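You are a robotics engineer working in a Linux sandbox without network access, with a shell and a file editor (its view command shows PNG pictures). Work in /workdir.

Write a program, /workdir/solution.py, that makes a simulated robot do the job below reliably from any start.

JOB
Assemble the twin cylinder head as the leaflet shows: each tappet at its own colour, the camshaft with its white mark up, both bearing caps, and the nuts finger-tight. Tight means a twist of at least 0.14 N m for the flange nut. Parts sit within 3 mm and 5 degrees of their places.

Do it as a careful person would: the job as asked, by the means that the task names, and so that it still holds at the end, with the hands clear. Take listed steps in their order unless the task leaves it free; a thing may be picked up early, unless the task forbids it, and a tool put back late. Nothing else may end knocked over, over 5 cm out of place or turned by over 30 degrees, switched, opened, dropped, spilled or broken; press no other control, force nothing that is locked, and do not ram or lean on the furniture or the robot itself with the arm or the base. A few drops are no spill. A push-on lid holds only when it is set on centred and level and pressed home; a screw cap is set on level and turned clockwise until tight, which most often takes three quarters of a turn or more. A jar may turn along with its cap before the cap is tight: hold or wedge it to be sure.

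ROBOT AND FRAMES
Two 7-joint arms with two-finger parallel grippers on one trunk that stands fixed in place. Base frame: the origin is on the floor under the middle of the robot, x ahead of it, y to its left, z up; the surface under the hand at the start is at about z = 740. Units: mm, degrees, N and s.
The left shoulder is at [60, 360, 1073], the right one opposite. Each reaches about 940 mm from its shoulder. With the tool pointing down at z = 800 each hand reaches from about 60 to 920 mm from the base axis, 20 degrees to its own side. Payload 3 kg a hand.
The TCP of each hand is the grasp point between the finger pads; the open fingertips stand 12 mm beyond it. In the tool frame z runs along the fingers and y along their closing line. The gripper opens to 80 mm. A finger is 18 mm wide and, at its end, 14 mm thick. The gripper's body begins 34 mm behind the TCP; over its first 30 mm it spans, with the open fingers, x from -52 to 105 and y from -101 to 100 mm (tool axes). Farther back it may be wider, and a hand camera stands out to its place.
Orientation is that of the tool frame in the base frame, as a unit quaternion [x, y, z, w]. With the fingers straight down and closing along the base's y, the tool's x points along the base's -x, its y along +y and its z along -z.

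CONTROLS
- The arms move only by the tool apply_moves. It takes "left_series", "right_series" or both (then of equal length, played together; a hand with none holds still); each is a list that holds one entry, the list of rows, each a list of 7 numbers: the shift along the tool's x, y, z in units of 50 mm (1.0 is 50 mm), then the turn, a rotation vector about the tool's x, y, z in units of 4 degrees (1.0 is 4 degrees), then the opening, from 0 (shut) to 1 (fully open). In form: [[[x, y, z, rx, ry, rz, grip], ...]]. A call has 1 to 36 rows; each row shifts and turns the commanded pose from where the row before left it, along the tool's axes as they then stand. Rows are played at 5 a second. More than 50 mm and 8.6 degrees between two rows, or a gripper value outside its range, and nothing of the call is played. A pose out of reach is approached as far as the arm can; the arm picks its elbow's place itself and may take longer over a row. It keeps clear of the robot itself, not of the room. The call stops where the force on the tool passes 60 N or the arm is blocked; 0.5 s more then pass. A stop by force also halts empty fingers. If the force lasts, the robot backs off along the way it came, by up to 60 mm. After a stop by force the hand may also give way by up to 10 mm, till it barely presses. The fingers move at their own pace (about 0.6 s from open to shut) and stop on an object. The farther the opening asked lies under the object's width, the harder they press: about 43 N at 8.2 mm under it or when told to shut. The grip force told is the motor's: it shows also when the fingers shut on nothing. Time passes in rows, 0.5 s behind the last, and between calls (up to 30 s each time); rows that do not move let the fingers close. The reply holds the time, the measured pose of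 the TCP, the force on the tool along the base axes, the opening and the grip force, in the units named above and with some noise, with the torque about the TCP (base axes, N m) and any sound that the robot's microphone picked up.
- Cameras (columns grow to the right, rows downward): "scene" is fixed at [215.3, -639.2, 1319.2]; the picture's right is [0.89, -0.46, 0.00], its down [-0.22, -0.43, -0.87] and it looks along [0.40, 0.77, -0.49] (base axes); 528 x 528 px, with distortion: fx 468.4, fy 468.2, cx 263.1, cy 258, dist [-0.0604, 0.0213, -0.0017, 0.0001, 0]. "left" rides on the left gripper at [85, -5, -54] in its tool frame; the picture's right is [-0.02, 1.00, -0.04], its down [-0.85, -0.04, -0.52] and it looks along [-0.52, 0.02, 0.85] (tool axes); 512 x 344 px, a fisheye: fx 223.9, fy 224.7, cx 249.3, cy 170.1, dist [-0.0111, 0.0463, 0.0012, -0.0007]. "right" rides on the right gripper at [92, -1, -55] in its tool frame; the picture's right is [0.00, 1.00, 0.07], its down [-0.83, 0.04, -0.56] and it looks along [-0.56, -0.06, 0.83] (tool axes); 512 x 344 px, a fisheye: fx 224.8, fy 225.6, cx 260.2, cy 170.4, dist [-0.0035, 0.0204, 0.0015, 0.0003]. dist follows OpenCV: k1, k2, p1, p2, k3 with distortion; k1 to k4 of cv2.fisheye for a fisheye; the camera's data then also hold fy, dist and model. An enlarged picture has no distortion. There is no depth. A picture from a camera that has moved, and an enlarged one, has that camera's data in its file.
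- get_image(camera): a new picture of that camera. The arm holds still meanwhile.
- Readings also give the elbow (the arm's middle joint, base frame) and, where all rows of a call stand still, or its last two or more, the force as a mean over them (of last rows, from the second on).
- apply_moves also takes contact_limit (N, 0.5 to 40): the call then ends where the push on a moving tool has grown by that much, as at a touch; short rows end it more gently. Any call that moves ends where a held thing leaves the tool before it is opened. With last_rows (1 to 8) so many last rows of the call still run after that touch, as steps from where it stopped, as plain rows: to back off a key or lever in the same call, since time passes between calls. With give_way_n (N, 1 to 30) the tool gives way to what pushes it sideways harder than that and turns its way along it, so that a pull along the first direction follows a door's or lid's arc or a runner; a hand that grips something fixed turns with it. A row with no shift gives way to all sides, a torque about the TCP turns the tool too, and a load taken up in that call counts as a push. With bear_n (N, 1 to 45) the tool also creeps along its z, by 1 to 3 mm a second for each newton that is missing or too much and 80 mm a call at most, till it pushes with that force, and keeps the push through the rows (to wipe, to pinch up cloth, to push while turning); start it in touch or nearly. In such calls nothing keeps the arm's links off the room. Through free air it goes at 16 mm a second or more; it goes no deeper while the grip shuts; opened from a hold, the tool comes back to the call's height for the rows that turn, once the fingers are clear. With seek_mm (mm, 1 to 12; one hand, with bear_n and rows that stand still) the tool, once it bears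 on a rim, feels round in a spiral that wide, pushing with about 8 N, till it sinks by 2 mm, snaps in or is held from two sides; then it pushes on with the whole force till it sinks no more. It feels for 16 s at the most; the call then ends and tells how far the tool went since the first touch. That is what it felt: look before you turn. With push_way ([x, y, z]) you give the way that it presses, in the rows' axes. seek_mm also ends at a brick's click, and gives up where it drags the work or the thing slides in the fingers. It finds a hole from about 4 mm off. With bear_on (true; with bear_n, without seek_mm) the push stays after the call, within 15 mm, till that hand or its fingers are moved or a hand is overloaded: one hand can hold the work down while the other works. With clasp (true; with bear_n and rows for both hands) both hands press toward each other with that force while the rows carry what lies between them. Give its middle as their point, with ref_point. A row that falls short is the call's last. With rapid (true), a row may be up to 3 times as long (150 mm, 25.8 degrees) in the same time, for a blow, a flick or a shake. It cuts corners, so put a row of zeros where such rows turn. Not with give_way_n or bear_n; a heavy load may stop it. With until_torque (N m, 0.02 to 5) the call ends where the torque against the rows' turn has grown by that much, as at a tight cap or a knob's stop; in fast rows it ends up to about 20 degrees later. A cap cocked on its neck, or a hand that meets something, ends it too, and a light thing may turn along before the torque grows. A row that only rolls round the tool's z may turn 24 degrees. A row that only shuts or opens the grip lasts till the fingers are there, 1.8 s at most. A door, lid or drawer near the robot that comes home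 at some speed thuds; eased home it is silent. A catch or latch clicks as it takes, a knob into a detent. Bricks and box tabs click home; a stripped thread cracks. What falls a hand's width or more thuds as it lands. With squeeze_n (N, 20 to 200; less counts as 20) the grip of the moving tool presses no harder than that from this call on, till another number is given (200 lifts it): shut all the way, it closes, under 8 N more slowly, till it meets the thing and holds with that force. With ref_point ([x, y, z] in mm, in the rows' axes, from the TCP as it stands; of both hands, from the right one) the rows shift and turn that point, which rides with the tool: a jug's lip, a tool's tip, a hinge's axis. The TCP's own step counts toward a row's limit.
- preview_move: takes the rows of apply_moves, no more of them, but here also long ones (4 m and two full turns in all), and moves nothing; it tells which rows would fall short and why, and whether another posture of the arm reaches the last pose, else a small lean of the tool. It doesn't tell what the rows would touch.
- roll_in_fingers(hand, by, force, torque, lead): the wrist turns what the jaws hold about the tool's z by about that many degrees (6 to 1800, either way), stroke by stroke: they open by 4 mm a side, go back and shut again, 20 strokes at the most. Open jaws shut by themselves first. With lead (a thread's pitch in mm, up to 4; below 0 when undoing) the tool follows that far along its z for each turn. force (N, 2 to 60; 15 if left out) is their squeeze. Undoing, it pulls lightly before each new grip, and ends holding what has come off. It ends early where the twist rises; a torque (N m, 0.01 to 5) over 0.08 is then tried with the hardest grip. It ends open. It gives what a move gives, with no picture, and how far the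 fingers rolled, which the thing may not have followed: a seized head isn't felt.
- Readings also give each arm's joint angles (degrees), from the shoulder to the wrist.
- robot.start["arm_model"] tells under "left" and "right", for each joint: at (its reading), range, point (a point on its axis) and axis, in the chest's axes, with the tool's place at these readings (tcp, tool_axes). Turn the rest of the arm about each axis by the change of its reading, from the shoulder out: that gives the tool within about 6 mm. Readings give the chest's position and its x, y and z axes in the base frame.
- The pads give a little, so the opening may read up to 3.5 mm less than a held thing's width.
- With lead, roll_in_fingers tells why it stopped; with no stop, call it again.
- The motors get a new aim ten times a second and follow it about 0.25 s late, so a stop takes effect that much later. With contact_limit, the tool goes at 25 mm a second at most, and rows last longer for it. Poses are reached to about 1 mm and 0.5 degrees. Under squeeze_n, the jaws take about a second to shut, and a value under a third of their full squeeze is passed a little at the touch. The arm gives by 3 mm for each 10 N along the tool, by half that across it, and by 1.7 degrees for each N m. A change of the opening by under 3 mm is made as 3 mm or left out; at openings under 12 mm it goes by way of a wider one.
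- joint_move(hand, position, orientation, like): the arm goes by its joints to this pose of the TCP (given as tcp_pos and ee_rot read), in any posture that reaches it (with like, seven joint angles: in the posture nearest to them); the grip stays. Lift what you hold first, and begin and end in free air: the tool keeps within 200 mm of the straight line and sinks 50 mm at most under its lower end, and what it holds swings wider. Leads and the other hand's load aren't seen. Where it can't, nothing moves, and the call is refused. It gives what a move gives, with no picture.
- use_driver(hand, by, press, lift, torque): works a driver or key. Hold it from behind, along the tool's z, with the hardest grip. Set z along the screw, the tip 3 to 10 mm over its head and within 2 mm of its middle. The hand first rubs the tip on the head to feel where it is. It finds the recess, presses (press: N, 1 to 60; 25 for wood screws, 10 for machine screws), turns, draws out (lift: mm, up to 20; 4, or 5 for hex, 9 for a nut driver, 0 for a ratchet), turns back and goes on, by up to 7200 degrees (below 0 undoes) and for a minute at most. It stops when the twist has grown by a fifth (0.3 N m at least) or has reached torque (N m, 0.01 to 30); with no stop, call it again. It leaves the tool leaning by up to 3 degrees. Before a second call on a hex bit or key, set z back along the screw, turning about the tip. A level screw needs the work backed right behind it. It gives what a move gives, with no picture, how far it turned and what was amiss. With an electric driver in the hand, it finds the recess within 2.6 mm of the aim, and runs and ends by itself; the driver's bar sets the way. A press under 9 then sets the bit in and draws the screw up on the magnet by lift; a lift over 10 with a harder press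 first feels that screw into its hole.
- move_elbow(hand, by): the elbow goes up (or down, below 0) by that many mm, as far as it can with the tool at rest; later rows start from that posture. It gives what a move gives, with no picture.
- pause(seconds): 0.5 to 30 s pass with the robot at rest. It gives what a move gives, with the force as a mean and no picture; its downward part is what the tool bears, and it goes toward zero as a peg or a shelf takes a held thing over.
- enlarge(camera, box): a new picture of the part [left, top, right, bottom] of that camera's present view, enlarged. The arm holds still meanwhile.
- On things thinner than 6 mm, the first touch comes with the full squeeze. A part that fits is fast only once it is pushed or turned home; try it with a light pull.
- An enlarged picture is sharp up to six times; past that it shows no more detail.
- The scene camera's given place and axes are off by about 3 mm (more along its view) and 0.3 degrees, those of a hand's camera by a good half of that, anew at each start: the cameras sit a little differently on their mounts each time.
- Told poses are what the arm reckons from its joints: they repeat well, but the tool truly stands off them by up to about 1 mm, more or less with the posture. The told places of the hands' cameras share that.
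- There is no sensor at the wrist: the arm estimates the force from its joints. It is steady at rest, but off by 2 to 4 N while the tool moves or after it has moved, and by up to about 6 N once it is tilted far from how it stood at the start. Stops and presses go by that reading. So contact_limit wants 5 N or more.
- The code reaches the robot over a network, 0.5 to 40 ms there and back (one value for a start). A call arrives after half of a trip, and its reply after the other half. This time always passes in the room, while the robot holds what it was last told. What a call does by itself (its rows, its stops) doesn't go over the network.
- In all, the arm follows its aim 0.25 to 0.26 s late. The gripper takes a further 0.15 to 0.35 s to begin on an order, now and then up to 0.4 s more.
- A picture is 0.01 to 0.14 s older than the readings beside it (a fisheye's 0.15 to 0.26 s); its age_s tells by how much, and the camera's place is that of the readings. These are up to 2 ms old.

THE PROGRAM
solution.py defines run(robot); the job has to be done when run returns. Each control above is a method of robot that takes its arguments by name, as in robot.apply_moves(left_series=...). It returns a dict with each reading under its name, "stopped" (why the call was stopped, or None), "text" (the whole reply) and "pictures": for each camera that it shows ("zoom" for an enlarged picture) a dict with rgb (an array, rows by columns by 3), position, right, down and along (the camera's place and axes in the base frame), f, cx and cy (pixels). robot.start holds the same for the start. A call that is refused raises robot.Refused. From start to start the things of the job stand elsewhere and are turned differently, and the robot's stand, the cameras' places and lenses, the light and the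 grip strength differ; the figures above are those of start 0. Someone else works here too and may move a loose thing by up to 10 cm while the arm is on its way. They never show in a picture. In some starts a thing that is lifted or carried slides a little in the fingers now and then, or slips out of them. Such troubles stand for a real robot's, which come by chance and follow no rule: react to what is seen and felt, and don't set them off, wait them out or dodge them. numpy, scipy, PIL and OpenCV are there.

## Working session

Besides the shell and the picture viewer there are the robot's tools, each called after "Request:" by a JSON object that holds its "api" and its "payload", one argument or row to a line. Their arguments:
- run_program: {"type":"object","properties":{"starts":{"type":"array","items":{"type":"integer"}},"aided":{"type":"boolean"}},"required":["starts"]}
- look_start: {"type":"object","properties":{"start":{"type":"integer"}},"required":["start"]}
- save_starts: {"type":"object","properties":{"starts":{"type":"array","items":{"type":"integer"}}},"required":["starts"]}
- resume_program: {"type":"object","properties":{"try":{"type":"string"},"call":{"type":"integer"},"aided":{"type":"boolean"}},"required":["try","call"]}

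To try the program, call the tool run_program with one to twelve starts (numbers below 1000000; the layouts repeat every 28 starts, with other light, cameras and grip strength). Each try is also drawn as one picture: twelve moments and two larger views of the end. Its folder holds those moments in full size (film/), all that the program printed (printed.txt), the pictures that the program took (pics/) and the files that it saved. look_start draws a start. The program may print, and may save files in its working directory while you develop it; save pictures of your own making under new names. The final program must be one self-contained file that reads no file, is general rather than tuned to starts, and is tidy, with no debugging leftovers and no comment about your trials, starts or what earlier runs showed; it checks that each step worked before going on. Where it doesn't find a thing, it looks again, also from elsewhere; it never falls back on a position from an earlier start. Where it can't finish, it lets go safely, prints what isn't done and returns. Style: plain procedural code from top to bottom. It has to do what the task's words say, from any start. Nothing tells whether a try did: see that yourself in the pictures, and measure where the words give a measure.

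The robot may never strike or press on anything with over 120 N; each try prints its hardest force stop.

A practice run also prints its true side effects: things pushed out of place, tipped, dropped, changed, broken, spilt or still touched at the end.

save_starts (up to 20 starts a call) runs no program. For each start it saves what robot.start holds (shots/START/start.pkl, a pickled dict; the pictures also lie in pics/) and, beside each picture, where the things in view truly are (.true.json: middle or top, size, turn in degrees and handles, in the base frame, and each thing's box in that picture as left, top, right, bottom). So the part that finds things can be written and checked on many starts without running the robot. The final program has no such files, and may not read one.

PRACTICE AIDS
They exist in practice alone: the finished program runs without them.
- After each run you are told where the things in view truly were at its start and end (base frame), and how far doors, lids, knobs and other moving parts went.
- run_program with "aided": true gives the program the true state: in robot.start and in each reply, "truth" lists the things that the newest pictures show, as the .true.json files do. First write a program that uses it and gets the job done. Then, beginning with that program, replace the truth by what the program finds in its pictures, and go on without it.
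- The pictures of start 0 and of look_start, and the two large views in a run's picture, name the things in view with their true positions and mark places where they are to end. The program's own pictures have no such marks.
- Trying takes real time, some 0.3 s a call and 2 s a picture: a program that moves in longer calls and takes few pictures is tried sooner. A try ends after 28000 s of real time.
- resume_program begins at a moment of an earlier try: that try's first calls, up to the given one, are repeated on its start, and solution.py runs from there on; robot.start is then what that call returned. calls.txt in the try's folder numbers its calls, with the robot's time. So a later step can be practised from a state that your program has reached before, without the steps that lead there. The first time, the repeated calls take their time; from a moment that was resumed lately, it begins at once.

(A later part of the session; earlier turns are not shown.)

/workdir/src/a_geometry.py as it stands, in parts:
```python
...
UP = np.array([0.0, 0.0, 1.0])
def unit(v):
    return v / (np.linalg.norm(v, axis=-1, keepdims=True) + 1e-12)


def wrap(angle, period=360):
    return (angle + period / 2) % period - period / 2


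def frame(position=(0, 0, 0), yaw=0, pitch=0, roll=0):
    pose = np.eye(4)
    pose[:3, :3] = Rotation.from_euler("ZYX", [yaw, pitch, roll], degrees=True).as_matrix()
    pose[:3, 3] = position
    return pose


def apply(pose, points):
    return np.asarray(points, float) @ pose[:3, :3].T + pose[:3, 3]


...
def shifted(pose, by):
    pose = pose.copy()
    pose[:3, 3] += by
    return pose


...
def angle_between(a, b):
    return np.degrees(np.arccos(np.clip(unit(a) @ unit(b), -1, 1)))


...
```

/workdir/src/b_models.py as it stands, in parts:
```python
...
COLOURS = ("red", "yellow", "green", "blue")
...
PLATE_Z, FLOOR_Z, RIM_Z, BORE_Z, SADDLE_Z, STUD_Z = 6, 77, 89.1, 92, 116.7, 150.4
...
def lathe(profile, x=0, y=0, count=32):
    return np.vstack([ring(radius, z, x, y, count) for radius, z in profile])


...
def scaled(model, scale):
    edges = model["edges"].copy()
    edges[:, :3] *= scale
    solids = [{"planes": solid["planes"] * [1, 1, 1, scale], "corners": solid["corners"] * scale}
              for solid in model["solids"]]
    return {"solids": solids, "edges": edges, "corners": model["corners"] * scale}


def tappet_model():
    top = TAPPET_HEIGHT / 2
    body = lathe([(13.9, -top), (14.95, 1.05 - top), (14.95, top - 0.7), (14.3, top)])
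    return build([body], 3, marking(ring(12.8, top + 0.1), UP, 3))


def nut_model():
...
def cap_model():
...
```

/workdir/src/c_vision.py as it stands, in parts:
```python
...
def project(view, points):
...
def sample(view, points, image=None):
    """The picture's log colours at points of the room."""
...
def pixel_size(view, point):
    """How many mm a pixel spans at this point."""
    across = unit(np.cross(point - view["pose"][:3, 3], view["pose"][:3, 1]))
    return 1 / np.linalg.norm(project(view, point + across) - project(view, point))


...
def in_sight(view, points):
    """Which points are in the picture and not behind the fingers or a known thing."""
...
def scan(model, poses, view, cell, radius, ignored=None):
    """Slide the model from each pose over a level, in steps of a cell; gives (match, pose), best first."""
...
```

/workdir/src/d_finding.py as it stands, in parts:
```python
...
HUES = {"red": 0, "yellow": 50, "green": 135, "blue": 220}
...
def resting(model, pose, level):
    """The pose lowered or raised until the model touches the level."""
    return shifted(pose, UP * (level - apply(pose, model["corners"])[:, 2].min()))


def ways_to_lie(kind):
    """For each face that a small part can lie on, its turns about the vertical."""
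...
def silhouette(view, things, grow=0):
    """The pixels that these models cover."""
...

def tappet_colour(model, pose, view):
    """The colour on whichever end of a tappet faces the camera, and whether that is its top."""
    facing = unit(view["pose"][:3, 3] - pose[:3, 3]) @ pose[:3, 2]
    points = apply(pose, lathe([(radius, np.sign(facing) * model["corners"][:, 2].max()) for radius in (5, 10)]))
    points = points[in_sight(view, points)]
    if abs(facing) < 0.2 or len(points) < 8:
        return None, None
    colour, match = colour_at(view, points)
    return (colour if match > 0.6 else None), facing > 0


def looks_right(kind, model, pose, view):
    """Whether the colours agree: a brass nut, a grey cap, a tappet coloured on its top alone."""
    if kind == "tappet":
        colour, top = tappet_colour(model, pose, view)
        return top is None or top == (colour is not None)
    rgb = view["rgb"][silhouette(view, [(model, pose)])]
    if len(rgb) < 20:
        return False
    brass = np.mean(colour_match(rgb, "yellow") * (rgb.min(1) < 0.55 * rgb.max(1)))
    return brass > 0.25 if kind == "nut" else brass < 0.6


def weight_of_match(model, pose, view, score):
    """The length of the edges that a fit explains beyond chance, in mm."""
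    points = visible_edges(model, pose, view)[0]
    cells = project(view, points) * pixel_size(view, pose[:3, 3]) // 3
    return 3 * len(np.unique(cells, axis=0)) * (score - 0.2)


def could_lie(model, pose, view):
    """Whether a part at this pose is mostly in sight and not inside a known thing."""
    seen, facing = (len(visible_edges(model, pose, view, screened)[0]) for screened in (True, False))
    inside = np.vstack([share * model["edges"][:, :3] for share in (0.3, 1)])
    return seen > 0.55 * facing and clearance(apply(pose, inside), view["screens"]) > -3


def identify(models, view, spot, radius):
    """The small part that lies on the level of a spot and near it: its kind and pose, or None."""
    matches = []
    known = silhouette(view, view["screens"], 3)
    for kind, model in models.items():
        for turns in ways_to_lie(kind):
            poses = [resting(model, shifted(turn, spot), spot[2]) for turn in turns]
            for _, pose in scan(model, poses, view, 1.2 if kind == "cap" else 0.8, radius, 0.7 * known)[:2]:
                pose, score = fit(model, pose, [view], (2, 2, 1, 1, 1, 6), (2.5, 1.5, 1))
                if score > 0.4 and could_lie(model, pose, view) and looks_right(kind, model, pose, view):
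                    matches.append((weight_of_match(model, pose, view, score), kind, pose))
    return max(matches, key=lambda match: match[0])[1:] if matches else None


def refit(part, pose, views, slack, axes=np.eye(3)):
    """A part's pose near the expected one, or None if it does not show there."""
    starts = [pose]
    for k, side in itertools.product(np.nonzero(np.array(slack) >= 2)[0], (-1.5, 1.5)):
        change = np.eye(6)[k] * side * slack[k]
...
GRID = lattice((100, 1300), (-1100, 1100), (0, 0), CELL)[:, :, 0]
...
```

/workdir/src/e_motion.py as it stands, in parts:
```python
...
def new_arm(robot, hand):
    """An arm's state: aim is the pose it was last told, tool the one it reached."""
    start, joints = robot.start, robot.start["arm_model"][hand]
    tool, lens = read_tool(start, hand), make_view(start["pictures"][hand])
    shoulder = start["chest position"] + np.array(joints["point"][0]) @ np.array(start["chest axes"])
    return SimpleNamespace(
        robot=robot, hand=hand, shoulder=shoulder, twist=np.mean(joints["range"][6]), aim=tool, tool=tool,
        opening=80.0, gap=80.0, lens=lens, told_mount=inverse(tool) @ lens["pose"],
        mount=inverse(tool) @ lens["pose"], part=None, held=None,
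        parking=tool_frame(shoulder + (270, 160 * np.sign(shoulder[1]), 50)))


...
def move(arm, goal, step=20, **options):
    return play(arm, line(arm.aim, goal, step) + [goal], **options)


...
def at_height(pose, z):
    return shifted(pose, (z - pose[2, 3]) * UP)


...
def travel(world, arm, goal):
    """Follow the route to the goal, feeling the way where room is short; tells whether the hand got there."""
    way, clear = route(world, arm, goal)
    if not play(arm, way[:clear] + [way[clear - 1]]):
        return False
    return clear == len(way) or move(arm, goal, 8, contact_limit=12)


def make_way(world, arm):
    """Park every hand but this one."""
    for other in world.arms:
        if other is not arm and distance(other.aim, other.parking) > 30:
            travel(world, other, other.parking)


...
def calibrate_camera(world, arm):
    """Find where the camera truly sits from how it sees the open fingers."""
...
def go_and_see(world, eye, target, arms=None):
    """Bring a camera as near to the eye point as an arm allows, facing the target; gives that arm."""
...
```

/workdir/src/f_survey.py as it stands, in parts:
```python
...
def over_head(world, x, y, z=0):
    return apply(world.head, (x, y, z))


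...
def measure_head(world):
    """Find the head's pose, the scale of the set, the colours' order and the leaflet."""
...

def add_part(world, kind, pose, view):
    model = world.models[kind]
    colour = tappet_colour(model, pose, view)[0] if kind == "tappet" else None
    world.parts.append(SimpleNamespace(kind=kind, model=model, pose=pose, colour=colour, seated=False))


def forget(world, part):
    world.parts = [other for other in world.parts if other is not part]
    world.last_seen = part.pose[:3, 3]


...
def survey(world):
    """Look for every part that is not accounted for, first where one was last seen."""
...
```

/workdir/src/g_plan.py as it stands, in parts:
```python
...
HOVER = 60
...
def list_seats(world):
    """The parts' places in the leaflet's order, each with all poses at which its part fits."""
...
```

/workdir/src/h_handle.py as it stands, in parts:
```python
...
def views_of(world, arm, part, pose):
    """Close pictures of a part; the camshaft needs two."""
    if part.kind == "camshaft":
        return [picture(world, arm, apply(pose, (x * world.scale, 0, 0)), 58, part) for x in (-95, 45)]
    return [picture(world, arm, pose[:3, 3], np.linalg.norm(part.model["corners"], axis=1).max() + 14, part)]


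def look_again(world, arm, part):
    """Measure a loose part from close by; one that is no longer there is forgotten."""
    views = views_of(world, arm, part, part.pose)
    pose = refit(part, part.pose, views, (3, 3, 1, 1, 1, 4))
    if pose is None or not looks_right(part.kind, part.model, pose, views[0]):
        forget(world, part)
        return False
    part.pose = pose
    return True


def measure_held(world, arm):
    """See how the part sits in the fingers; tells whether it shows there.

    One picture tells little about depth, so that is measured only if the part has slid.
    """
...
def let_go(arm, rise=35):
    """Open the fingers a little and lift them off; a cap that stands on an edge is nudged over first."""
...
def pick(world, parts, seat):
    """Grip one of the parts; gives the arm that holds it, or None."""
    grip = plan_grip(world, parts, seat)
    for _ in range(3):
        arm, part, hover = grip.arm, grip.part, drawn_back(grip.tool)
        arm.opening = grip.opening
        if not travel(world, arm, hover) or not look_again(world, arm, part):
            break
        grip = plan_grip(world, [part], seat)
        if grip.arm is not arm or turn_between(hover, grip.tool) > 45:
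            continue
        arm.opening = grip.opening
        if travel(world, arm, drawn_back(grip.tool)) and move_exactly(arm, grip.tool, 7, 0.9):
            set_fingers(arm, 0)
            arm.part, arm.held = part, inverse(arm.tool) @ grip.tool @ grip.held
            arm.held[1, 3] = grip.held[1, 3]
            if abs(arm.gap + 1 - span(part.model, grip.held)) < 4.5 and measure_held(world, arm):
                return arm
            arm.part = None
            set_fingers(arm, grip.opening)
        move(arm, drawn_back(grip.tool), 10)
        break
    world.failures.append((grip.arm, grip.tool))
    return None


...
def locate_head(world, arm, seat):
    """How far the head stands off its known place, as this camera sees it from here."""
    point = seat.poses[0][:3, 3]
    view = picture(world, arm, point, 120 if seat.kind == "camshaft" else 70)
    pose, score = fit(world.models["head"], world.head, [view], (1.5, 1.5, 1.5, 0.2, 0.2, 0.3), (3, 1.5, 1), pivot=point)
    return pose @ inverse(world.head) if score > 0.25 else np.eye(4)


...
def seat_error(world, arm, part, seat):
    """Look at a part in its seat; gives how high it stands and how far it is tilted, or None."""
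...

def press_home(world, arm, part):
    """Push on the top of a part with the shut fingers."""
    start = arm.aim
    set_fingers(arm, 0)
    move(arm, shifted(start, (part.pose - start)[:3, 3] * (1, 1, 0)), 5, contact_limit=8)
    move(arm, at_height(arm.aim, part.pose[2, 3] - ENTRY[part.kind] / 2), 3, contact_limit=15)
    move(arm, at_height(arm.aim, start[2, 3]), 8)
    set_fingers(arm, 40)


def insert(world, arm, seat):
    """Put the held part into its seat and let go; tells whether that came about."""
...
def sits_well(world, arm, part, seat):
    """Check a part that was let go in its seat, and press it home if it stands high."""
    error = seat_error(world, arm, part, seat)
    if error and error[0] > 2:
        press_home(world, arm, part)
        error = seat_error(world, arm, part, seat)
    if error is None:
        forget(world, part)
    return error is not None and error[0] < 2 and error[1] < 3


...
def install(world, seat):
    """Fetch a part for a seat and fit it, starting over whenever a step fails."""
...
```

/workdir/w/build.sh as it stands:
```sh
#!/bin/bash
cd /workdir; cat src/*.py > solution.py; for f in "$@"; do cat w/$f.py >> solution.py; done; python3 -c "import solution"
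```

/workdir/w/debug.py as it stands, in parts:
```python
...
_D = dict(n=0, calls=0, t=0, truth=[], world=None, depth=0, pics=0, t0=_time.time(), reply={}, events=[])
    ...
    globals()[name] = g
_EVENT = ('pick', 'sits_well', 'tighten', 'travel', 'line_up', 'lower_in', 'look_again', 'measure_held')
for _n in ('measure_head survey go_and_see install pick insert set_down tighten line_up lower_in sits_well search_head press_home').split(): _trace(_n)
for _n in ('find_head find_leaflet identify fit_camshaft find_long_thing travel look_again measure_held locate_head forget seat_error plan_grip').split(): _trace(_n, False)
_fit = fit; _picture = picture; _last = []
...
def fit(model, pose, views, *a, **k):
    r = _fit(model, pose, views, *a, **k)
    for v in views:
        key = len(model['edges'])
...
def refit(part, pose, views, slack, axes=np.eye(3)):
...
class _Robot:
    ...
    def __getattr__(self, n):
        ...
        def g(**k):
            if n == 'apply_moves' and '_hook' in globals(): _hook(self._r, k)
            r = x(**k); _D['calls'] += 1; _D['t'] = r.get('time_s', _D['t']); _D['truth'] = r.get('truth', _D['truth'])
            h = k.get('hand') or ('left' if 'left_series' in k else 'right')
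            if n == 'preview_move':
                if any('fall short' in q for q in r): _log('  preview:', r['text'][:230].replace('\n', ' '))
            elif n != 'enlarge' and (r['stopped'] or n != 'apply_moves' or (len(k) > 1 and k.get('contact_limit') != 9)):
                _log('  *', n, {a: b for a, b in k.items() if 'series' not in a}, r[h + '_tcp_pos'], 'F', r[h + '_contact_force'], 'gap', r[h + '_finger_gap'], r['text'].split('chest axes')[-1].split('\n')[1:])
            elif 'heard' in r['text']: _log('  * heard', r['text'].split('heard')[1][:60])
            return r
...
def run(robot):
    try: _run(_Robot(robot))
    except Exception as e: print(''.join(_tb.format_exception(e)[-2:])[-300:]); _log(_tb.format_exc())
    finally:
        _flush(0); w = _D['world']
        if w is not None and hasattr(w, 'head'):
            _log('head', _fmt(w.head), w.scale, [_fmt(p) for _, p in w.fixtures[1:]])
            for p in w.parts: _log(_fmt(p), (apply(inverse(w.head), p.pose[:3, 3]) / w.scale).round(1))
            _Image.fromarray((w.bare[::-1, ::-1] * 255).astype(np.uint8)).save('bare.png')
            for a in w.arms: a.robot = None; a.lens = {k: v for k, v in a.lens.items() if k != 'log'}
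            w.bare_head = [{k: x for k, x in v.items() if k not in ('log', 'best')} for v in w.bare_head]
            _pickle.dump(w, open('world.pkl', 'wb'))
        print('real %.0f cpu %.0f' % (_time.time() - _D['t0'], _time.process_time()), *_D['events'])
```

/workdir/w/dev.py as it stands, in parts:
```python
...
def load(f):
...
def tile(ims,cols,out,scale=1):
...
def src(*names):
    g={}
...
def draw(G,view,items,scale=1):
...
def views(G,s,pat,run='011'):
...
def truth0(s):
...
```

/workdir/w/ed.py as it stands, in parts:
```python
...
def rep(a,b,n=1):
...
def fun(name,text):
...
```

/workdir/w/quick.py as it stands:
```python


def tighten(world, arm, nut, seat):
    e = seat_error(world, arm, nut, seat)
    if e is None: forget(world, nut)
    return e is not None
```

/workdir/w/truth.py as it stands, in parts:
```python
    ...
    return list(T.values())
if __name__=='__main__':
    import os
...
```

View /workdir/w/m.png

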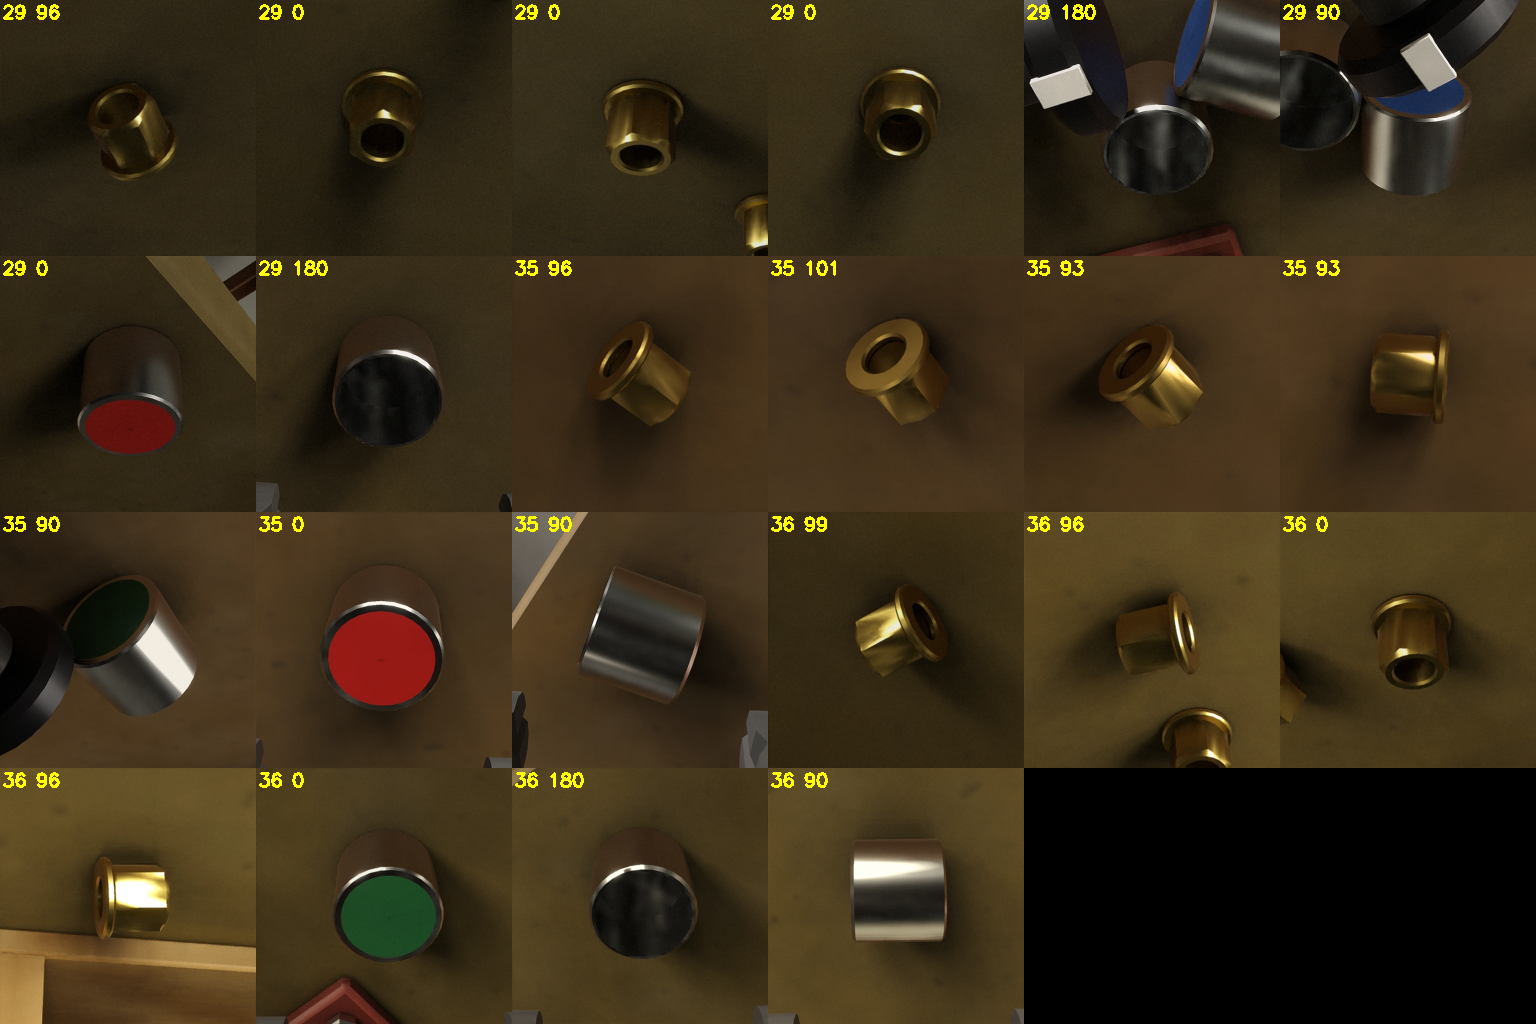

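```bash
cd /workdir && python3 - <<'E'
import json,collections
L=json.load(open('runs/011_start3/log.json'));print(collections.Counter(l['tag'] for l in L))
E
cat > w/set.py <<'E'
from dev import *
import pickle
def samples(G,old=True):
    g=type('g',(),G)
    for s in (29,35,36):
        d=pickle.load(open(f'/workdir/runs/021_start{s}/data.pkl','rb'));w=pickle.load(open(f'/workdir/runs/021_start{s}/world.pkl','rb'))
        for x in d:
            if x['tag'] in('far','near'):
                rgb=x['rgb'].astype(np.float32);x['log']=np.log(rgb+.25*float(np.median(rgb))+6)
                x['screens']=[(G['finger_model'](x['gap']),x['tool'])]+w.fixtures+[(p.model,p.pose) for p in w.parts]
                yield s,x['tag'],x,x['thing'],w.scale,w.table
    HP=pickle.load(open('/workdir/w/head.pkl','rb'))
    for s in (HP if old else ()):
        T=truth0(s)
        for v in views(G,s,''):
            if v['tag'].split()[0] in('far','near') and 'cam' not in v['tag'] and 'head' not in v['tag']:
                t=min(T,key=lambda t:np.linalg.norm(np.array(t['centre'])-v['X']))
                if np.linalg.norm(np.array(t['centre'])-v['X'])<20: yield s,v['tag'].split()[0],v,t,HP[s][2,2],HP[s][2,3]
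E
cat > w/t19.py <<'E'
from set import *
from multiprocessing import Pool
G=src();globals().update(G);cv2.setNumThreads(1)
M0=dict(tappet=tappet_model(),cap=cap_model(),nut=nut_model())
S=[x for x in samples(G,'old' in sys.argv) if sys.argv[1] in x[3]['name'] or sys.argv[1]=='all']
def one(i):
    s,tag,v,t,sc,tab=S[i];models={k:scaled(m,sc) for k,m in M0.items()}
    spot=np.r_[np.array(t['centre'][:2])+(5,-4),tab];known=silhouette(v,v['screens'],3);R=[]
    for kind,model in models.items():
        for turns in ways_to_lie(kind):
            poses=[resting(model,shifted(turn,spot),spot[2]) for turn in turns]
            for _,pose in scan(model,poses,v,1.2 if kind=='cap' else .8,18,.7*known)[:3]:
                pose,score=fit(model,pose,[v],(2,2,1,1,1,6),(2.5,1.5,1))
                ok=kind in t['name'] and np.linalg.norm(pose[:3,3]-t['centre'])<4.5 and abs(angle_between(pose[:3,2],UP)-t['tilt'])<20
                if could_lie(model,pose,v) and (ok or looks_right(kind,model,pose,v)): R.append((ok,weight_of_match(model,pose,v,score),score,kind,pose,looks_right(kind,model,pose,v)))
    return [max([r for r in R if r[0]==k],key=lambda r:r[1],default=(0,0,0,'-',np.eye(4),1)) for k in(True,False)]
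if __name__=='__main__':
    ims=[]
    for (s,tag,v,t,sc,tab),(a,b) in zip(S,Pool(2).map(one,range(len(S)))):
        if (t['tilt']>20 and 'old' not in sys.argv) or a[2]<.5 or a[1]<1.4*b[1]:
            print(s,tag,t['name'].split()[1],t['tilt'],'right w%.0f %.2f%s | wrong w%.0f %.2f %s %d'%(a[1],a[2],'' if a[5] else ' COL',b[1],b[2],b[3],angle_between(b[4][:3,2],UP)),'<<<' if b[1]>a[1] else '')
            r=a if a[1]>b[1] else b
            if r[3]!='-':
                k=pixel_size(v,r[4][:3,3])/{'nut':.15,'tappet':.25,'cap':.45}[t['name'].split()[1]]
                im=draw(G,v,[(scaled(M0[r[3]],sc),r[4])],k);c=project(v,t['centre'])*k
                im=cv2.getRectSubPix(im,(200,200),tuple(c));cv2.putText(im,'%d %.2f'%(s,r[2]),(2,14),0,.5,(255,255,0),1);ims.append(im)
    tile(ims,7,'w/m.png')
E
export OMP_NUM_THREADS=1 OPENBLAS_NUM_THREADS=1; rm w/m.png; time python3 w/t19.py all
```

```text
Counter({'wide': 11, 'survey': 4, 'surveyz': 4, 'head': 4, 'far flange nut': 4, 'hover flange nut': 4, 'held flange nut': 3, 'fingers': 2, 'fingers0': 2, 'far bearing cap': 2, 'hover bearing cap': 2, 'far red tappet': 1, 'far yellow tappet': 1, 'far green tappet': 1, 'far blue tappet': 1, 'far camshaft': 1, 'hover red tappet': 1, 'hover yellow tappet': 1, 'held yellow tappet': 1, 'hover green tappet': 1, 'held green tappet': 1, 'hover blue tappet': 1, 'held blue tappet': 1, 'hover camshaft': 1, 'held camshaft': 1, 'held bearing cap': 1})
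29 far tappet 180 right w63 0.62 | wrong w12 0.28 tappet 89 
29 far tappet 90 right w43 0.49 | wrong w10 0.26 tappet 179 
29 far tappet 180 right w42 0.55 | wrong w5 0.25 nut 100 
29 far tappet 180 right w60 0.58 | wrong w10 0.29 tappet 90 
29 far tappet 90 right w48 0.48 COL | wrong w57 0.58 tappet 179 <<<
29 far cap 0 right w142 0.70 | wrong w108 0.58 cap 179 
29 far cap 90 right w109 0.54 | wrong w6 0.22 cap 0 
29 far nut 0 right w34 0.51 | wrong w29 0.51 nut 179 
29 far nut 96 right w17 0.37 | wrong w2 0.22 nut 0 
29 far cap 0 right w146 0.66 | wrong w114 0.56 cap 179 
29 far cap 90 right w83 0.61 | wrong w14 0.25 cap 179 
29 far nut 0 right w32 0.50 | wrong w10 0.31 nut 179 
29 far nut 96 right w17 0.35 | wrong w1 0.21 nut 179 
29 far tappet 180 right w69 0.63 | wrong w2 0.22 nut 100 
29 near cap 90 right w100 0.55 | wrong w14 0.28 tappet 90 
29 near nut 96 right w36 0.52 | wrong w19 0.38 nut 0 
29 near tappet 180 right w58 0.59 | wrong w13 0.30 tappet 89 
29 near tappet 90 right w39 0.48 COL | wrong w15 0.31 tappet 179 
29 near tappet 180 right w73 0.67 | wrong w16 0.33 nut 100 
35 far tappet 90 right w48 0.58 COL | wrong w-4 0.17 tappet 179 
35 far nut 93 right w20 0.34 | wrong w2 0.21 nut 0 
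35 far tappet 90 right w67 0.63 | wrong w-1 0.19 tappet 89 
35 far tappet 90 right w62 0.54 COL | wrong w13 0.27 tappet 89 
35 far cap 90 right w96 0.53 | wrong w7 0.25 tappet 90 
35 far cap 90 right w74 0.49 | wrong w11 0.23 cap 0 
35 far nut 93 right w12 0.32 | wrong w1 0.21 nut 0 
35 far nut 96 right w25 0.45 | wrong w-2 0.18 nut 0 
35 far nut 93 right w6 0.26 | wrong w-2 0.18 nut 100 
35 far nut 101 right w39 0.52 | wrong w4 0.23 nut 100 
35 far cap 90 right w102 0.51 | wrong w-2 0.19 tappet 89 
35 far cap 90 right w67 0.44 | wrong w2 0.21 tappet 90 
35 far nut 96 right w32 0.49 | wrong w-1 0.20 nut 0 
35 far nut 93 right w10 0.28 | wrong w-1 0.19 nut 179 
35 far nut 101 right w30 0.46 | wrong w3 0.22 nut 0 
35 far tappet 90 right w59 0.56 | wrong w12 0.27 tappet 90 
35 near nut 96 right w35 0.49 | wrong w4 0.23 nut 179 
35 near nut 101 right w53 0.62 | wrong w2 0.21 nut 179 
35 near cap 90 right w127 0.62 | wrong w5 0.21 cap 179 
35 near cap 90 right w156 0.65 | wrong w-3 0.19 cap 179 
35 near nut 93 right w22 0.38 | wrong w2 0.21 nut 179 
35 near nut 93 right w17 0.36 | wrong w3 0.22 nut 0 
35 near tappet 90 right w92 0.71 COL | wrong w2 0.21 tappet 179 
35 near tappet 90 right w66 0.72 | wrong w0 0.20 tappet 179 
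36 far tappet 180 right w64 0.60 | wrong w3 0.22 tappet 90 
36 far nut 96 right w16 0.37 | wrong w2 0.22 nut 100 
36 far nut 96 right w11 0.32 | wrong w2 0.21 tappet 89 
36 far tappet 90 right w55 0.54 COL | wrong w-0 0.20 nut 100 
36 far tappet 180 right w57 0.53 | wrong w8 0.26 tappet 89 
36 far cap 0 right w127 0.72 | wrong w106 0.61 cap 179 
36 far cap 90 right w93 0.69 | wrong w11 0.25 cap 0 
36 far nut 99 right w34 0.53 | wrong w2 0.22 nut 179 
36 far nut 96 right w31 0.48 | wrong w5 0.25 nut 179 
36 far cap 0 right w104 0.69 | wrong w88 0.59 cap 179 
36 far cap 90 right w107 0.70 | wrong w13 0.29 tappet 90 
36 far nut 99 right w28 0.46 | wrong w5 0.25 nut 0 
36 far tappet 90 right w44 0.49 | wrong w-10 0.14 tappet 179 
36 near nut 99 right w46 0.61 | wrong w12 0.28 tappet 90 
36 near cap 90 right w139 0.65 | wrong w25 0.28 cap 1 
36 near nut 96 right w33 0.53 | wrong w12 0.32 nut 0 
36 near nut 96 right w14 0.35 | wrong w13 0.33 nut 0 
36 near tappet 180 right w74 0.65 | wrong w11 0.26 tappet 89 
36 near tappet 90 right w69 0.65 | wrong w7 0.23 cap 0 
real	0m40.574s
user	1m15.010s
sys	0m0.403s
```

View /workdir/w/m.png

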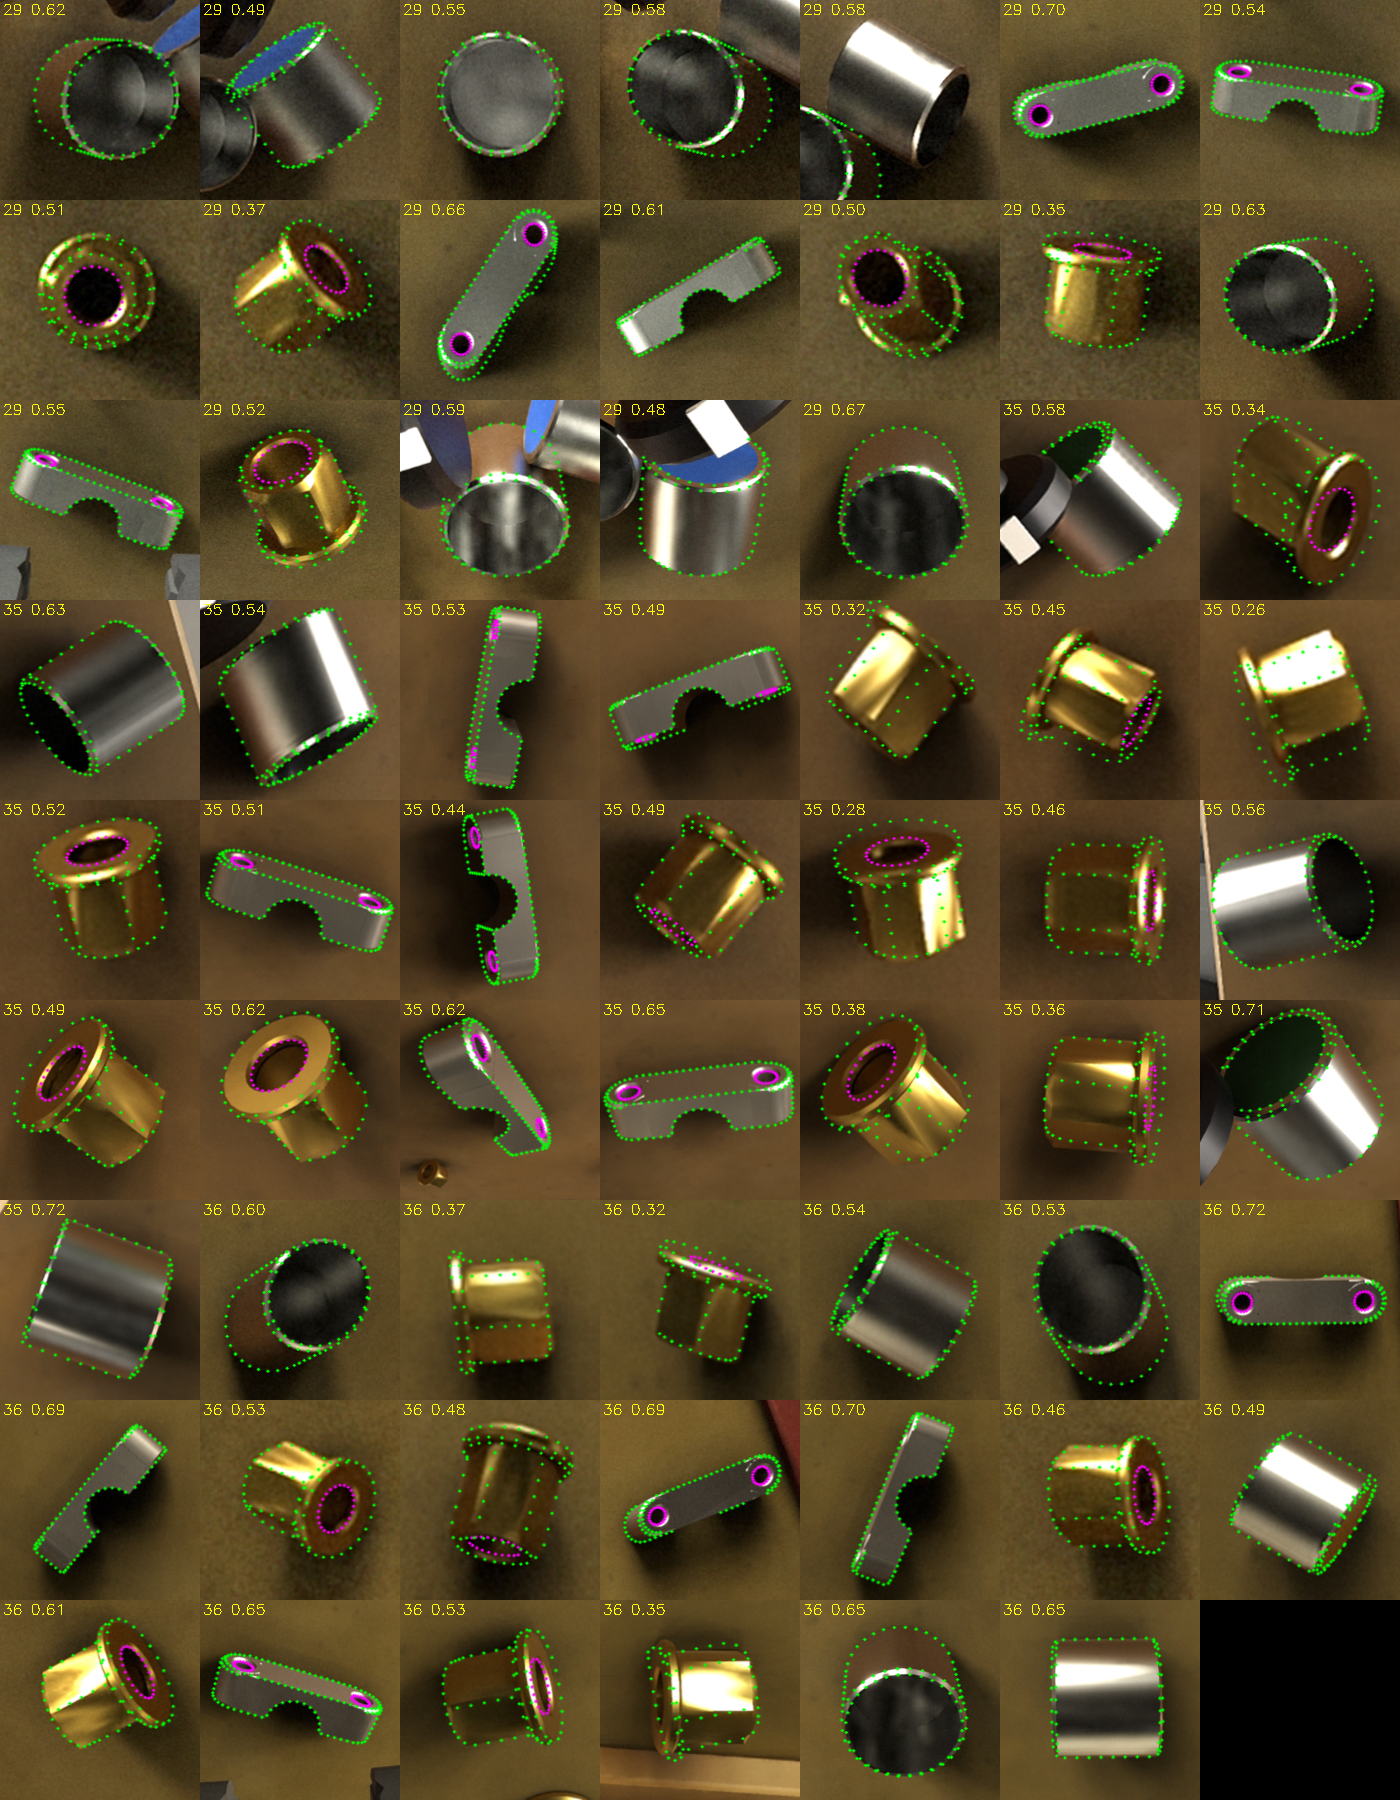

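```bash
cd /workdir && sed -i "s/in('far','near') and 'cam'/in('far','hover') and 'cam'/" w/set.py && python3 - <<'E'
import sys; sys.path.insert(0,'w')
from ed import *
fun('ways_to_lie','''
def ways_to_lie(kind):
    """For each face or edge that a small part can lie on, its turns about the vertical."""
    faces = {"tappet": [(0, 0, 15), (90, 0, 360), (180, 0, 15)],
             "nut": [(0, 0, 60), (100, 30, 360), (94, 0, 360), (180, 0, 60)],
             "cap": [(0, 0, 180), (90, 0, 180), (180, 0, 180), (270, 0, 180)]}[kind]
    return [[frame(yaw=yaw, pitch=pitch) @ frame(yaw=spin) for yaw in range(0, turn, 6 if kind == "cap" else 15)]
            for pitch, spin, turn in faces]
''')
E
sed -i 's/(2,2,1,1,1,6),(2.5,1.5,1))/(2,2,1,5,5,6) if kind=="nut" and abs(pose[2,2])<.5 else (2,2,1,1,1,6),(2.5,1.5,1))/' w/t19.py
cat > w/t20.py <<'E'
from t19 import *
if __name__=='__main__':
    R=Pool(2).map(one,range(len(S)));pickle.dump(R,open('w/R20.pkl','wb'))
E
export OMP_NUM_THREADS=1 OPENBLAS_NUM_THREADS=1; time python3 w/t20.py all old
cat > w/t21.py <<'E'
from t19 import *
R=pickle.load(open('w/R20.pkl','rb'));N=[];U={}
for (s,tag,v,t,sc,tab),(a,b) in zip(S,R):
    if a[1]<1.15*b[1]: print('close call',s,tag,t['name'],t['tilt'],'w%.0f %.2f | w%.0f %.2f'%(a[1],a[2],b[1],b[2]),b[3],round(b[4][2,2]))
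    if a[3]=='-': continue
    m=scaled(M0[a[3]],sc);pose=a[4]
    if a[3]=='nut':
        i=silhouette(v,[(m,pose)]);o=silhouette(v,[(m,pose)],5/pixel_size(v,pose[:3,3]))&~i
        L=np.log(v['rgb']+4.);y=(L[...,0]+L[...,1])/2-L[...,2]
        N.append((s,t['tilt'],a[2],np.median(y[i])-np.median(y[o]),np.median(y[i]),np.median((L[...,0]-L[...,1])[i])))
    if a[3]=='tappet':
        f=unit(v['pose'][:3,3]-pose[:3,3])@pose[:3,2]
        P=apply(pose,lathe([(r,np.sign(f)*13*sc) for r in(5,10)]));P=P[in_sight(v,P)]
        if len(P)<8: continue
        c=np.median(sample(v,P,v['rgb']),0);h=cv2.cvtColor(c.astype(np.float32).reshape(1,1,3),cv2.COLOR_RGB2HSV)[0,0]
        if t['tilt']>20: print(s,tag,t['name'],t['tilt'],'f%.2f'%f,len(P),c,h,np.median(v['rgb'],(0,1)))
        else: U.setdefault(t['name'],[]).append(np.r_[wrap(h[0]-100)+100,h[1:]])
for k,u in U.items(): print(k,np.min(u,0),np.max(u,0))
N=np.array(N)
for s in np.unique(N[:,0]): n=N[N[:,0]==s];print(s,n[:,2:].min(0),n[:,2:].max(0))
E
python3 w/t21.py all old
```

```text
29 far green tappet 180 f-0.95 64 [22.  21.  18.5] [42.86  0.16 22.  ] [50. 39. 25.]
29 far blue tappet 90 f0.27 64 [26.5 39.  67.5] [221.71   0.61  67.5 ] [49. 40. 23.]
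29 far yellow tappet 180 f-1.00 64 [55. 53. 48.] [42.86  0.13 55.  ] [55. 45. 25.]
29 far green tappet 180 f-0.94 64 [20.  19.  17.5] [36.    0.12 20.  ] [45. 33. 20.]
close call 29 far blue tappet 90 w48 0.48 | w57 0.58 tappet -1
29 far blue tappet 90 f0.32 64 [6. 6. 4.] [60.    0.33  6.  ] [52. 43. 27.]
29 far yellow tappet 180 f-0.91 64 [21. 21. 18.] [60.    0.14 21.  ] [52. 42. 23.]
29 near green tappet 180 f-0.83 64 [25.5 25.  21. ] [53.33  0.18 25.5 ] [37. 31. 20.]
29 near blue tappet 90 f-0.56 33 [28. 44. 80.] [221.54   0.65  80.  ] [51. 42. 25.]
29 near yellow tappet 180 f-0.89 64 [16. 16. 14.] [60.    0.12 16.  ] [53. 42. 23.]
35 far green tappet 90 f0.39 30 [11.5 18.   8. ] [99.    0.56 18.  ] [70. 53. 31.]
35 far yellow tappet 90 f-0.32 64 [3. 2. 2.] [0.   0.33 3.  ] [74. 57. 37.]
35 far green tappet 90 f0.21 64 [12. 11.  9.] [40.    0.25 12.  ] [63. 50. 31.]
35 far yellow tappet 90 f-0.49 64 [14.  13.   8.5] [49.09  0.39 14.  ] [81. 62. 41.]
35 near green tappet 90 f0.64 64 [ 9. 16.  6.] [102.     0.62  16.  ] [69. 53. 30.]
35 near yellow tappet 90 f0.09 64 [67.5 62.5 54. ] [37.78  0.2  67.5 ] [67. 52. 31.]
36 far blue tappet 180 f-0.88 64 [22.5 21.5 17. ] [49.09  0.24 22.5 ] [73. 58. 30.]
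36 far yellow tappet 90 f0.20 64 [26.5 23.  19. ] [32.    0.28 26.5 ] [86. 69. 34.]
36 far blue tappet 180 f-0.93 64 [25. 24. 19.] [50.    0.24 25.  ] [79. 64. 35.]
36 far yellow tappet 90 f0.18 64 [80. 49. 16.] [30.94  0.8  80.  ] [89. 71. 35.]
36 near blue tappet 180 f-0.87 64 [24.  22.5 18.5] [43.64  0.23 24.  ] [69. 56. 28.]
36 near yellow tappet 90 f-0.03 64 [83.5 70.5 51.5] [35.62  0.38 83.5 ] [83. 67. 33.]
close call 2 far bearing cap 0 w89 0.58 | w78 0.54 cap -1
red tappet [-5.66  0.73 98.  ] [  8.84   0.88 204.  ]
green tappet [125.71   0.5   71.  ] [142.64   0.66 127.  ]
yellow tappet [ 40.62   0.75 153.  ] [ 49.13   0.96 255.  ]
blue tappet [213.75   0.6   87.  ] [221.97   0.8  167.  ]
0.0 [0.63 0.35 0.74 0.18] [0.78 0.49 0.88 0.26]
1.0 [0.48 0.53 0.96 0.22] [0.72 0.69 1.11 0.26]
2.0 [0.53 0.51 0.81 0.31] [0.73 0.61 0.95 0.37]
3.0 [0.51 0.7  1.28 0.42] [0.73 0.95 1.55 0.46]
4.0 [0.62 0.51 1.01 0.32] [0.74 0.64 1.14 0.37]
5.0 [0.53 0.49 1.08 0.32] [0.69 0.62 1.25 0.44]
6.0 [0.6  0.58 0.9  0.27] [0.73 0.68 0.97 0.31]
7.0 [0.53 0.18 0.77 0.26] [0.72 0.27 0.88 0.33]
8.0 [0.58 0.04 1.09 0.24] [0.71 0.23 1.3  0.32]
9.0 [0.56 0.31 0.72 0.24] [0.78 0.45 0.87 0.33]
10.0 [0.54 0.68 1.14 0.3 ] [0.76 0.88 1.39 0.41]
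11.0 [0.58 0.39 0.87 0.22] [0.76 0.57 1.08 0.32]
29.0 [0.41 0.27 0.84 0.21] [0.73 0.4  1.03 0.33]
35.0 [0.43 0.25 0.95 0.28] [0.64 0.43 1.09 0.33]
36.0 [0.44 0.13 0.96 0.24] [0.72 0.41 1.16 0.34]
real	2m8.524s
user	4m0.681s
sys	0m1.287s
```

```bash
cd /workdir && python3 - <<'E'
import sys; sys.path.insert(0,'w')
from ed import *
fun('tappet_colour','''
def tappet_end(model, pose, view):
    """The colour on the end of a tappet that faces the camera, and whether the pose has that as its top."""
    facing = unit(view["pose"][:3, 3] - pose[:3, 3]) @ pose[:3, 2]
    end = np.sign(facing) * model["corners"][:, 2].max()
    points = apply(pose, lathe([(5, end), (10, end)]))
    points = points[in_sight(view, points)]
    if abs(facing) < 0.17 or len(points) < 8:
        return None, None
    rgb = np.median(sample(view, points, view["rgb"]), 0) + 4
    hue, saturation, _ = cv2.cvtColor(np.float32([[rgb]]), cv2.COLOR_RGB2HSV)[0, 0]
    colour = min(COLOURS, key=lambda colour: abs(wrap(hue - HUES[colour])))
    return (colour if saturation > 0.38 else None), facing > 0


def tappet_colour(part, view):
    """The colour of a tappet that stands upright; in the shade of any other pose it is not to be trusted."""
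    upright = part.kind == "tappet" and part.pose[2, 2] > 0.7
    return tappet_end(part.model, part.pose, view)[0] if upright else None
''')
rep('colour, top = tappet_colour(model, pose, view)','colour, top = tappet_end(model, pose, view)')
fun('add_part','''
def add_part(world, kind, pose, view):
    part = SimpleNamespace(kind=kind, model=world.models[kind], pose=pose, seated=False)
    part.colour = tappet_colour(part, view)
    world.parts.append(part)
''')
fun('identify','''
def identify(models, view, spot, radius):
    """The small part that lies on the level of a spot and near it: its kind and pose, or None."""
    matches = []
    known = silhouette(view, view["screens"], 3)
    for kind, model in models.items():
        for turns in ways_to_lie(kind):
            poses = [resting(model, shifted(turn, spot), spot[2]) for turn in turns]
            starts = [pose for _, pose in scan(model, poses, view, 1.2 if kind == "cap" else 0.8, radius, 0.7 * known)[:2]]
            rolls = kind != "cap" and abs(turns[0][2, 2]) < 0.5
            if rolls:
                starts += [frame(pose[:3, 3], 180) @ frame(-pose[:3, 3]) @ pose for pose in starts]
            for start in starts:
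                pose, score = fit(model, start, [view], (2, 2, 1, 5, 5, 6) if rolls else (2, 2, 1, 1, 1, 6), (2.5, 1.5, 1))
                if score > 0.36 and could_lie(model, pose, view) and looks_right(kind, model, pose, view):
                    matches.append((weight_of_match(model, pose, view, score), kind, pose))
    return max(matches, key=lambda match: match[0])[1:] if matches else None
''')
fun('look_again','''
def look_again(world, arm, part):
    """Measure a loose part from close by; one that is no longer there is forgotten."""
    views, pose = views_of(world, arm, part, part.pose), part.pose
    if part.kind != "camshaft":
        foot = np.r_[pose[:2, 3], apply(pose, part.model["corners"])[:, 2].min()]
        _, pose = identify({part.kind: part.model}, views[0], foot, 10) or (None, pose)
    pose = refit(part, pose, views, (3, 3, 1, 1, 1, 4))
    if pose is None or not looks_right(part.kind, part.model, pose, views[0]):
        forget(world, part)
        return False
    part.pose = pose
    part.colour = tappet_colour(part, views[0])
    return True
''')
rep('''        if not travel(world, arm, hover) or not look_again(world, arm, part):
''','''        if not (travel(world, arm, hover) and look_again(world, arm, part) and part.colour in (seat.colour, None)):
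''')
rep('''    start, joints = robot.start, robot.start["arm_model"][hand]
''','''    start, joints = robot.get_image(camera=hand), robot.start["arm_model"][hand]
''')
E
sed -i "s/elif n != 'enlarge' and/elif n not in ('enlarge', 'get_image') and/" w/debug.py
grep -n "go_and_see" runs/021_start29/debug.txt | tail -10 | head -3;  grep -n "go_and_see" runs/021_start35/debug.txt | tail -10 | head -1; grep -n "go_and_see" runs/021_start36/debug.txt | tail -10 | head -1; w/build.sh quick debug
```

```text
172: 185   301  go_and_see  [ 563.61  108.61 1152.89] [563.61 108.61 732.89]
174: 187   304  <go_and_see -> left 
175: 192   304  go_and_see  [ 571.08  385.09 1152.89] [571.08 385.09 732.89]
165: 170   278  go_and_see  [ 591.59    3.   1150.77] [591.59   3.   730.77]
174: 174   269  go_and_see  [ 458.13  113.42 1161.55] [458.13 113.42 741.55]
```

```bash
cd /workdir && cat > src/z_run.py <<'E'
# ---------------------------------------------------------------- the job


def inspect(world):
    """Look over the finished head; a part that has left its place counts as not done."""
    arm = go_and_see(world, over_head(world, 0, -60, 380), over_head(world, 0, 0, SADDLE_Z))
    for seat in world.seats:
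        if seat.kind != "tappet":
            seat.offset = locate_head(world, arm, seat)
            seat.done = is_home(seat_error(world, arm, seat.part, seat))


def clear_hands(world):
    """Lower what a hand still holds until it is borne, let go of it and park both hands."""
    for arm in world.arms:
        if arm.part:
            move(arm, at_height(arm.aim, world.table), 5, contact_limit=8)
            let_go(arm, HOVER)
    make_way(world, None)


def run(robot):
    world = SimpleNamespace(arms=[new_arm(robot, hand) for hand in ("left", "right")], table=740.0,
                            bare=np.zeros(GRID.shape[:2], bool), fixtures=[], parts=[], seats=[], failures=[],
                            rest=None, last_seen=None)
    try:
        for arm in world.arms:
            calibrate_camera(world, arm)
        measure_head(world)
        world.seats = list_seats(world)
        survey(world)
        for seat in world.seats:
            install(world, seat)
        inspect(world)
    except (RuntimeError, robot.Refused) as trouble:
        print("Stopped:", trouble)
    clear_hands(world)
    undone = [f"{seat.colour or ''} {seat.kind}".strip() for seat in world.seats if not seat.done]
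    if undone or not world.seats:
        print("Not fitted:", ", ".join(undone) or "all parts")
    else:
        print("The cylinder head is assembled.")
E
python3 - <<'E'
import sys; sys.path.insert(0,'w')
from ed import *
rep('''    return error is not None and error[0] < 2 and error[1] < 3
''','''    return is_home(error)
''')
rep('''def press_home(''','''def is_home(error):
    return error is not None and error[0] < 2 and error[1] < 3.5


def press_home(''')
s=open('w/debug.py').read()
s=s.replace('''        if w is not None and hasattr(w, 'head'):
''','''        if w is not None and hasattr(w, 'head'):
            if _D['truth']:
                T = [t for c in ('scene', 'left', 'right') for t in robot.get_image(camera=c).get('truth', [])]
                T = {(t['name'], tuple(t['centre'])): t for t in _D['truth'] + T if t['name'] != 'leaflet'}; E = {}
                for t in T.values():
                    kind = t['name'].split()[-1]; c = np.array(t['centre'])
                    P = [apply(s.poses[0], (-14 * w.scale * (kind == 'camshaft'), 0, 0)) for s in w.seats if s.kind == kind and (s.colour or '') in t['name']]
                    if P: E.setdefault(kind, []).append((min(np.linalg.norm(p - c) for p in P), t['tilt']))
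                print('TRUE', *['%s%d %.1f/%d' % (k[:3], len(e), *np.max(e, 0)) for k, e in E.items()])
''')
s=s.replace("'measure_head survey","'inspect measure_head survey")
open('w/debug.py','w').write(s)
E
cat >> w/quick.py <<'E'
_is_home = is_home
def is_home(e): return _is_home(e) or (e is not None and _tb.extract_stack()[-2].name == 'inspect' and 5 < e[0] < 10)
E
w/build.sh quick debug
```

```text
(no output)
```

Request:
{"api": "resume_program", "payload": {
  "try": "021_start36",
  "call": 176,
  "aided": true
}}

```text
start 36: the program ran to its end; ended at 273 s after 1 calls; force stops 0; side effects: ch cap0 was dropped, not set down; ch red was dropped, not set down; ch blue was dropped, not set down; ch cap1 was dropped, not set down; picture: runs/022_start36/film.png
truly, at the start (base frame, mm): red tappet middle [474.0, 258.0, 754.0], turned 104.0 degrees; yellow tappet middle [588.0, 324.0, 754.0], turned -106.0 degrees; green tappet middle [499.0, 339.0, 754.0], turned 94.0 degrees; blue tappet middle [344.0, 280.0, 754.0], turned 0.0 degrees; camshaft middle [406.0, 125.0, 773.0], turned -87.0 degrees; bearing cap middle [587.0, -67.0, 750.0], turned -21.0 degrees; bearing cap middle [588.0, -208.0, 750.0], turned -109.0 degrees; flange nut middle [364.0, -3.0, 748.0], turned 176.0 degrees; flange nut middle [566.0, -317.0, 748.0], turned 138.0 degrees; flange nut middle [466.0, -26.0, 748.0], turned -102.0 degrees; flange nut middle [420.0, -94.0, 748.0], turned -108.0 degrees; leaflet middle [833.0, 115.0, 874.0], turned -100.0 degrees
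truly, at the end (base frame, mm): red tappet middle [812.0, 555.0, 756.0], turned 51.0 degrees; yellow tappet middle [631.0, 404.0, 756.0], turned -33.0 degrees; green tappet middle [475.0, 294.0, 754.0], turned 95.0 degrees; blue tappet middle [355.0, 309.0, 754.0], turned -21.0 degrees; camshaft middle [406.0, 125.0, 773.0], turned -87.0 degrees; bearing cap middle [592.0, -76.0, 750.0], turned 175.0 degrees; bearing cap middle [567.0, -213.0, 751.0], turned -139.0 degrees; flange nut middle [364.0, 40.0, 749.0], turned 1.0 degrees; flange nut middle [518.0, -379.0, 749.0], turned 159.0 degrees; flange nut middle [380.0, -42.0, 748.0], turned -108.0 degrees; flange nut middle [367.0, -75.0, 749.0], turned -108.0 degrees; leaflet middle [833.0, 115.0, 874.0], turned -100.0 degrees
  File "solution.py", line 755, in read_tool
    pose = frame(reading[hand + "_tcp_pos"])
                 ~~~~~~~^^^^^^^^^^^^^^^^^^^
KeyError: 'left_tcp_pos'

real 159 cpu 0
```

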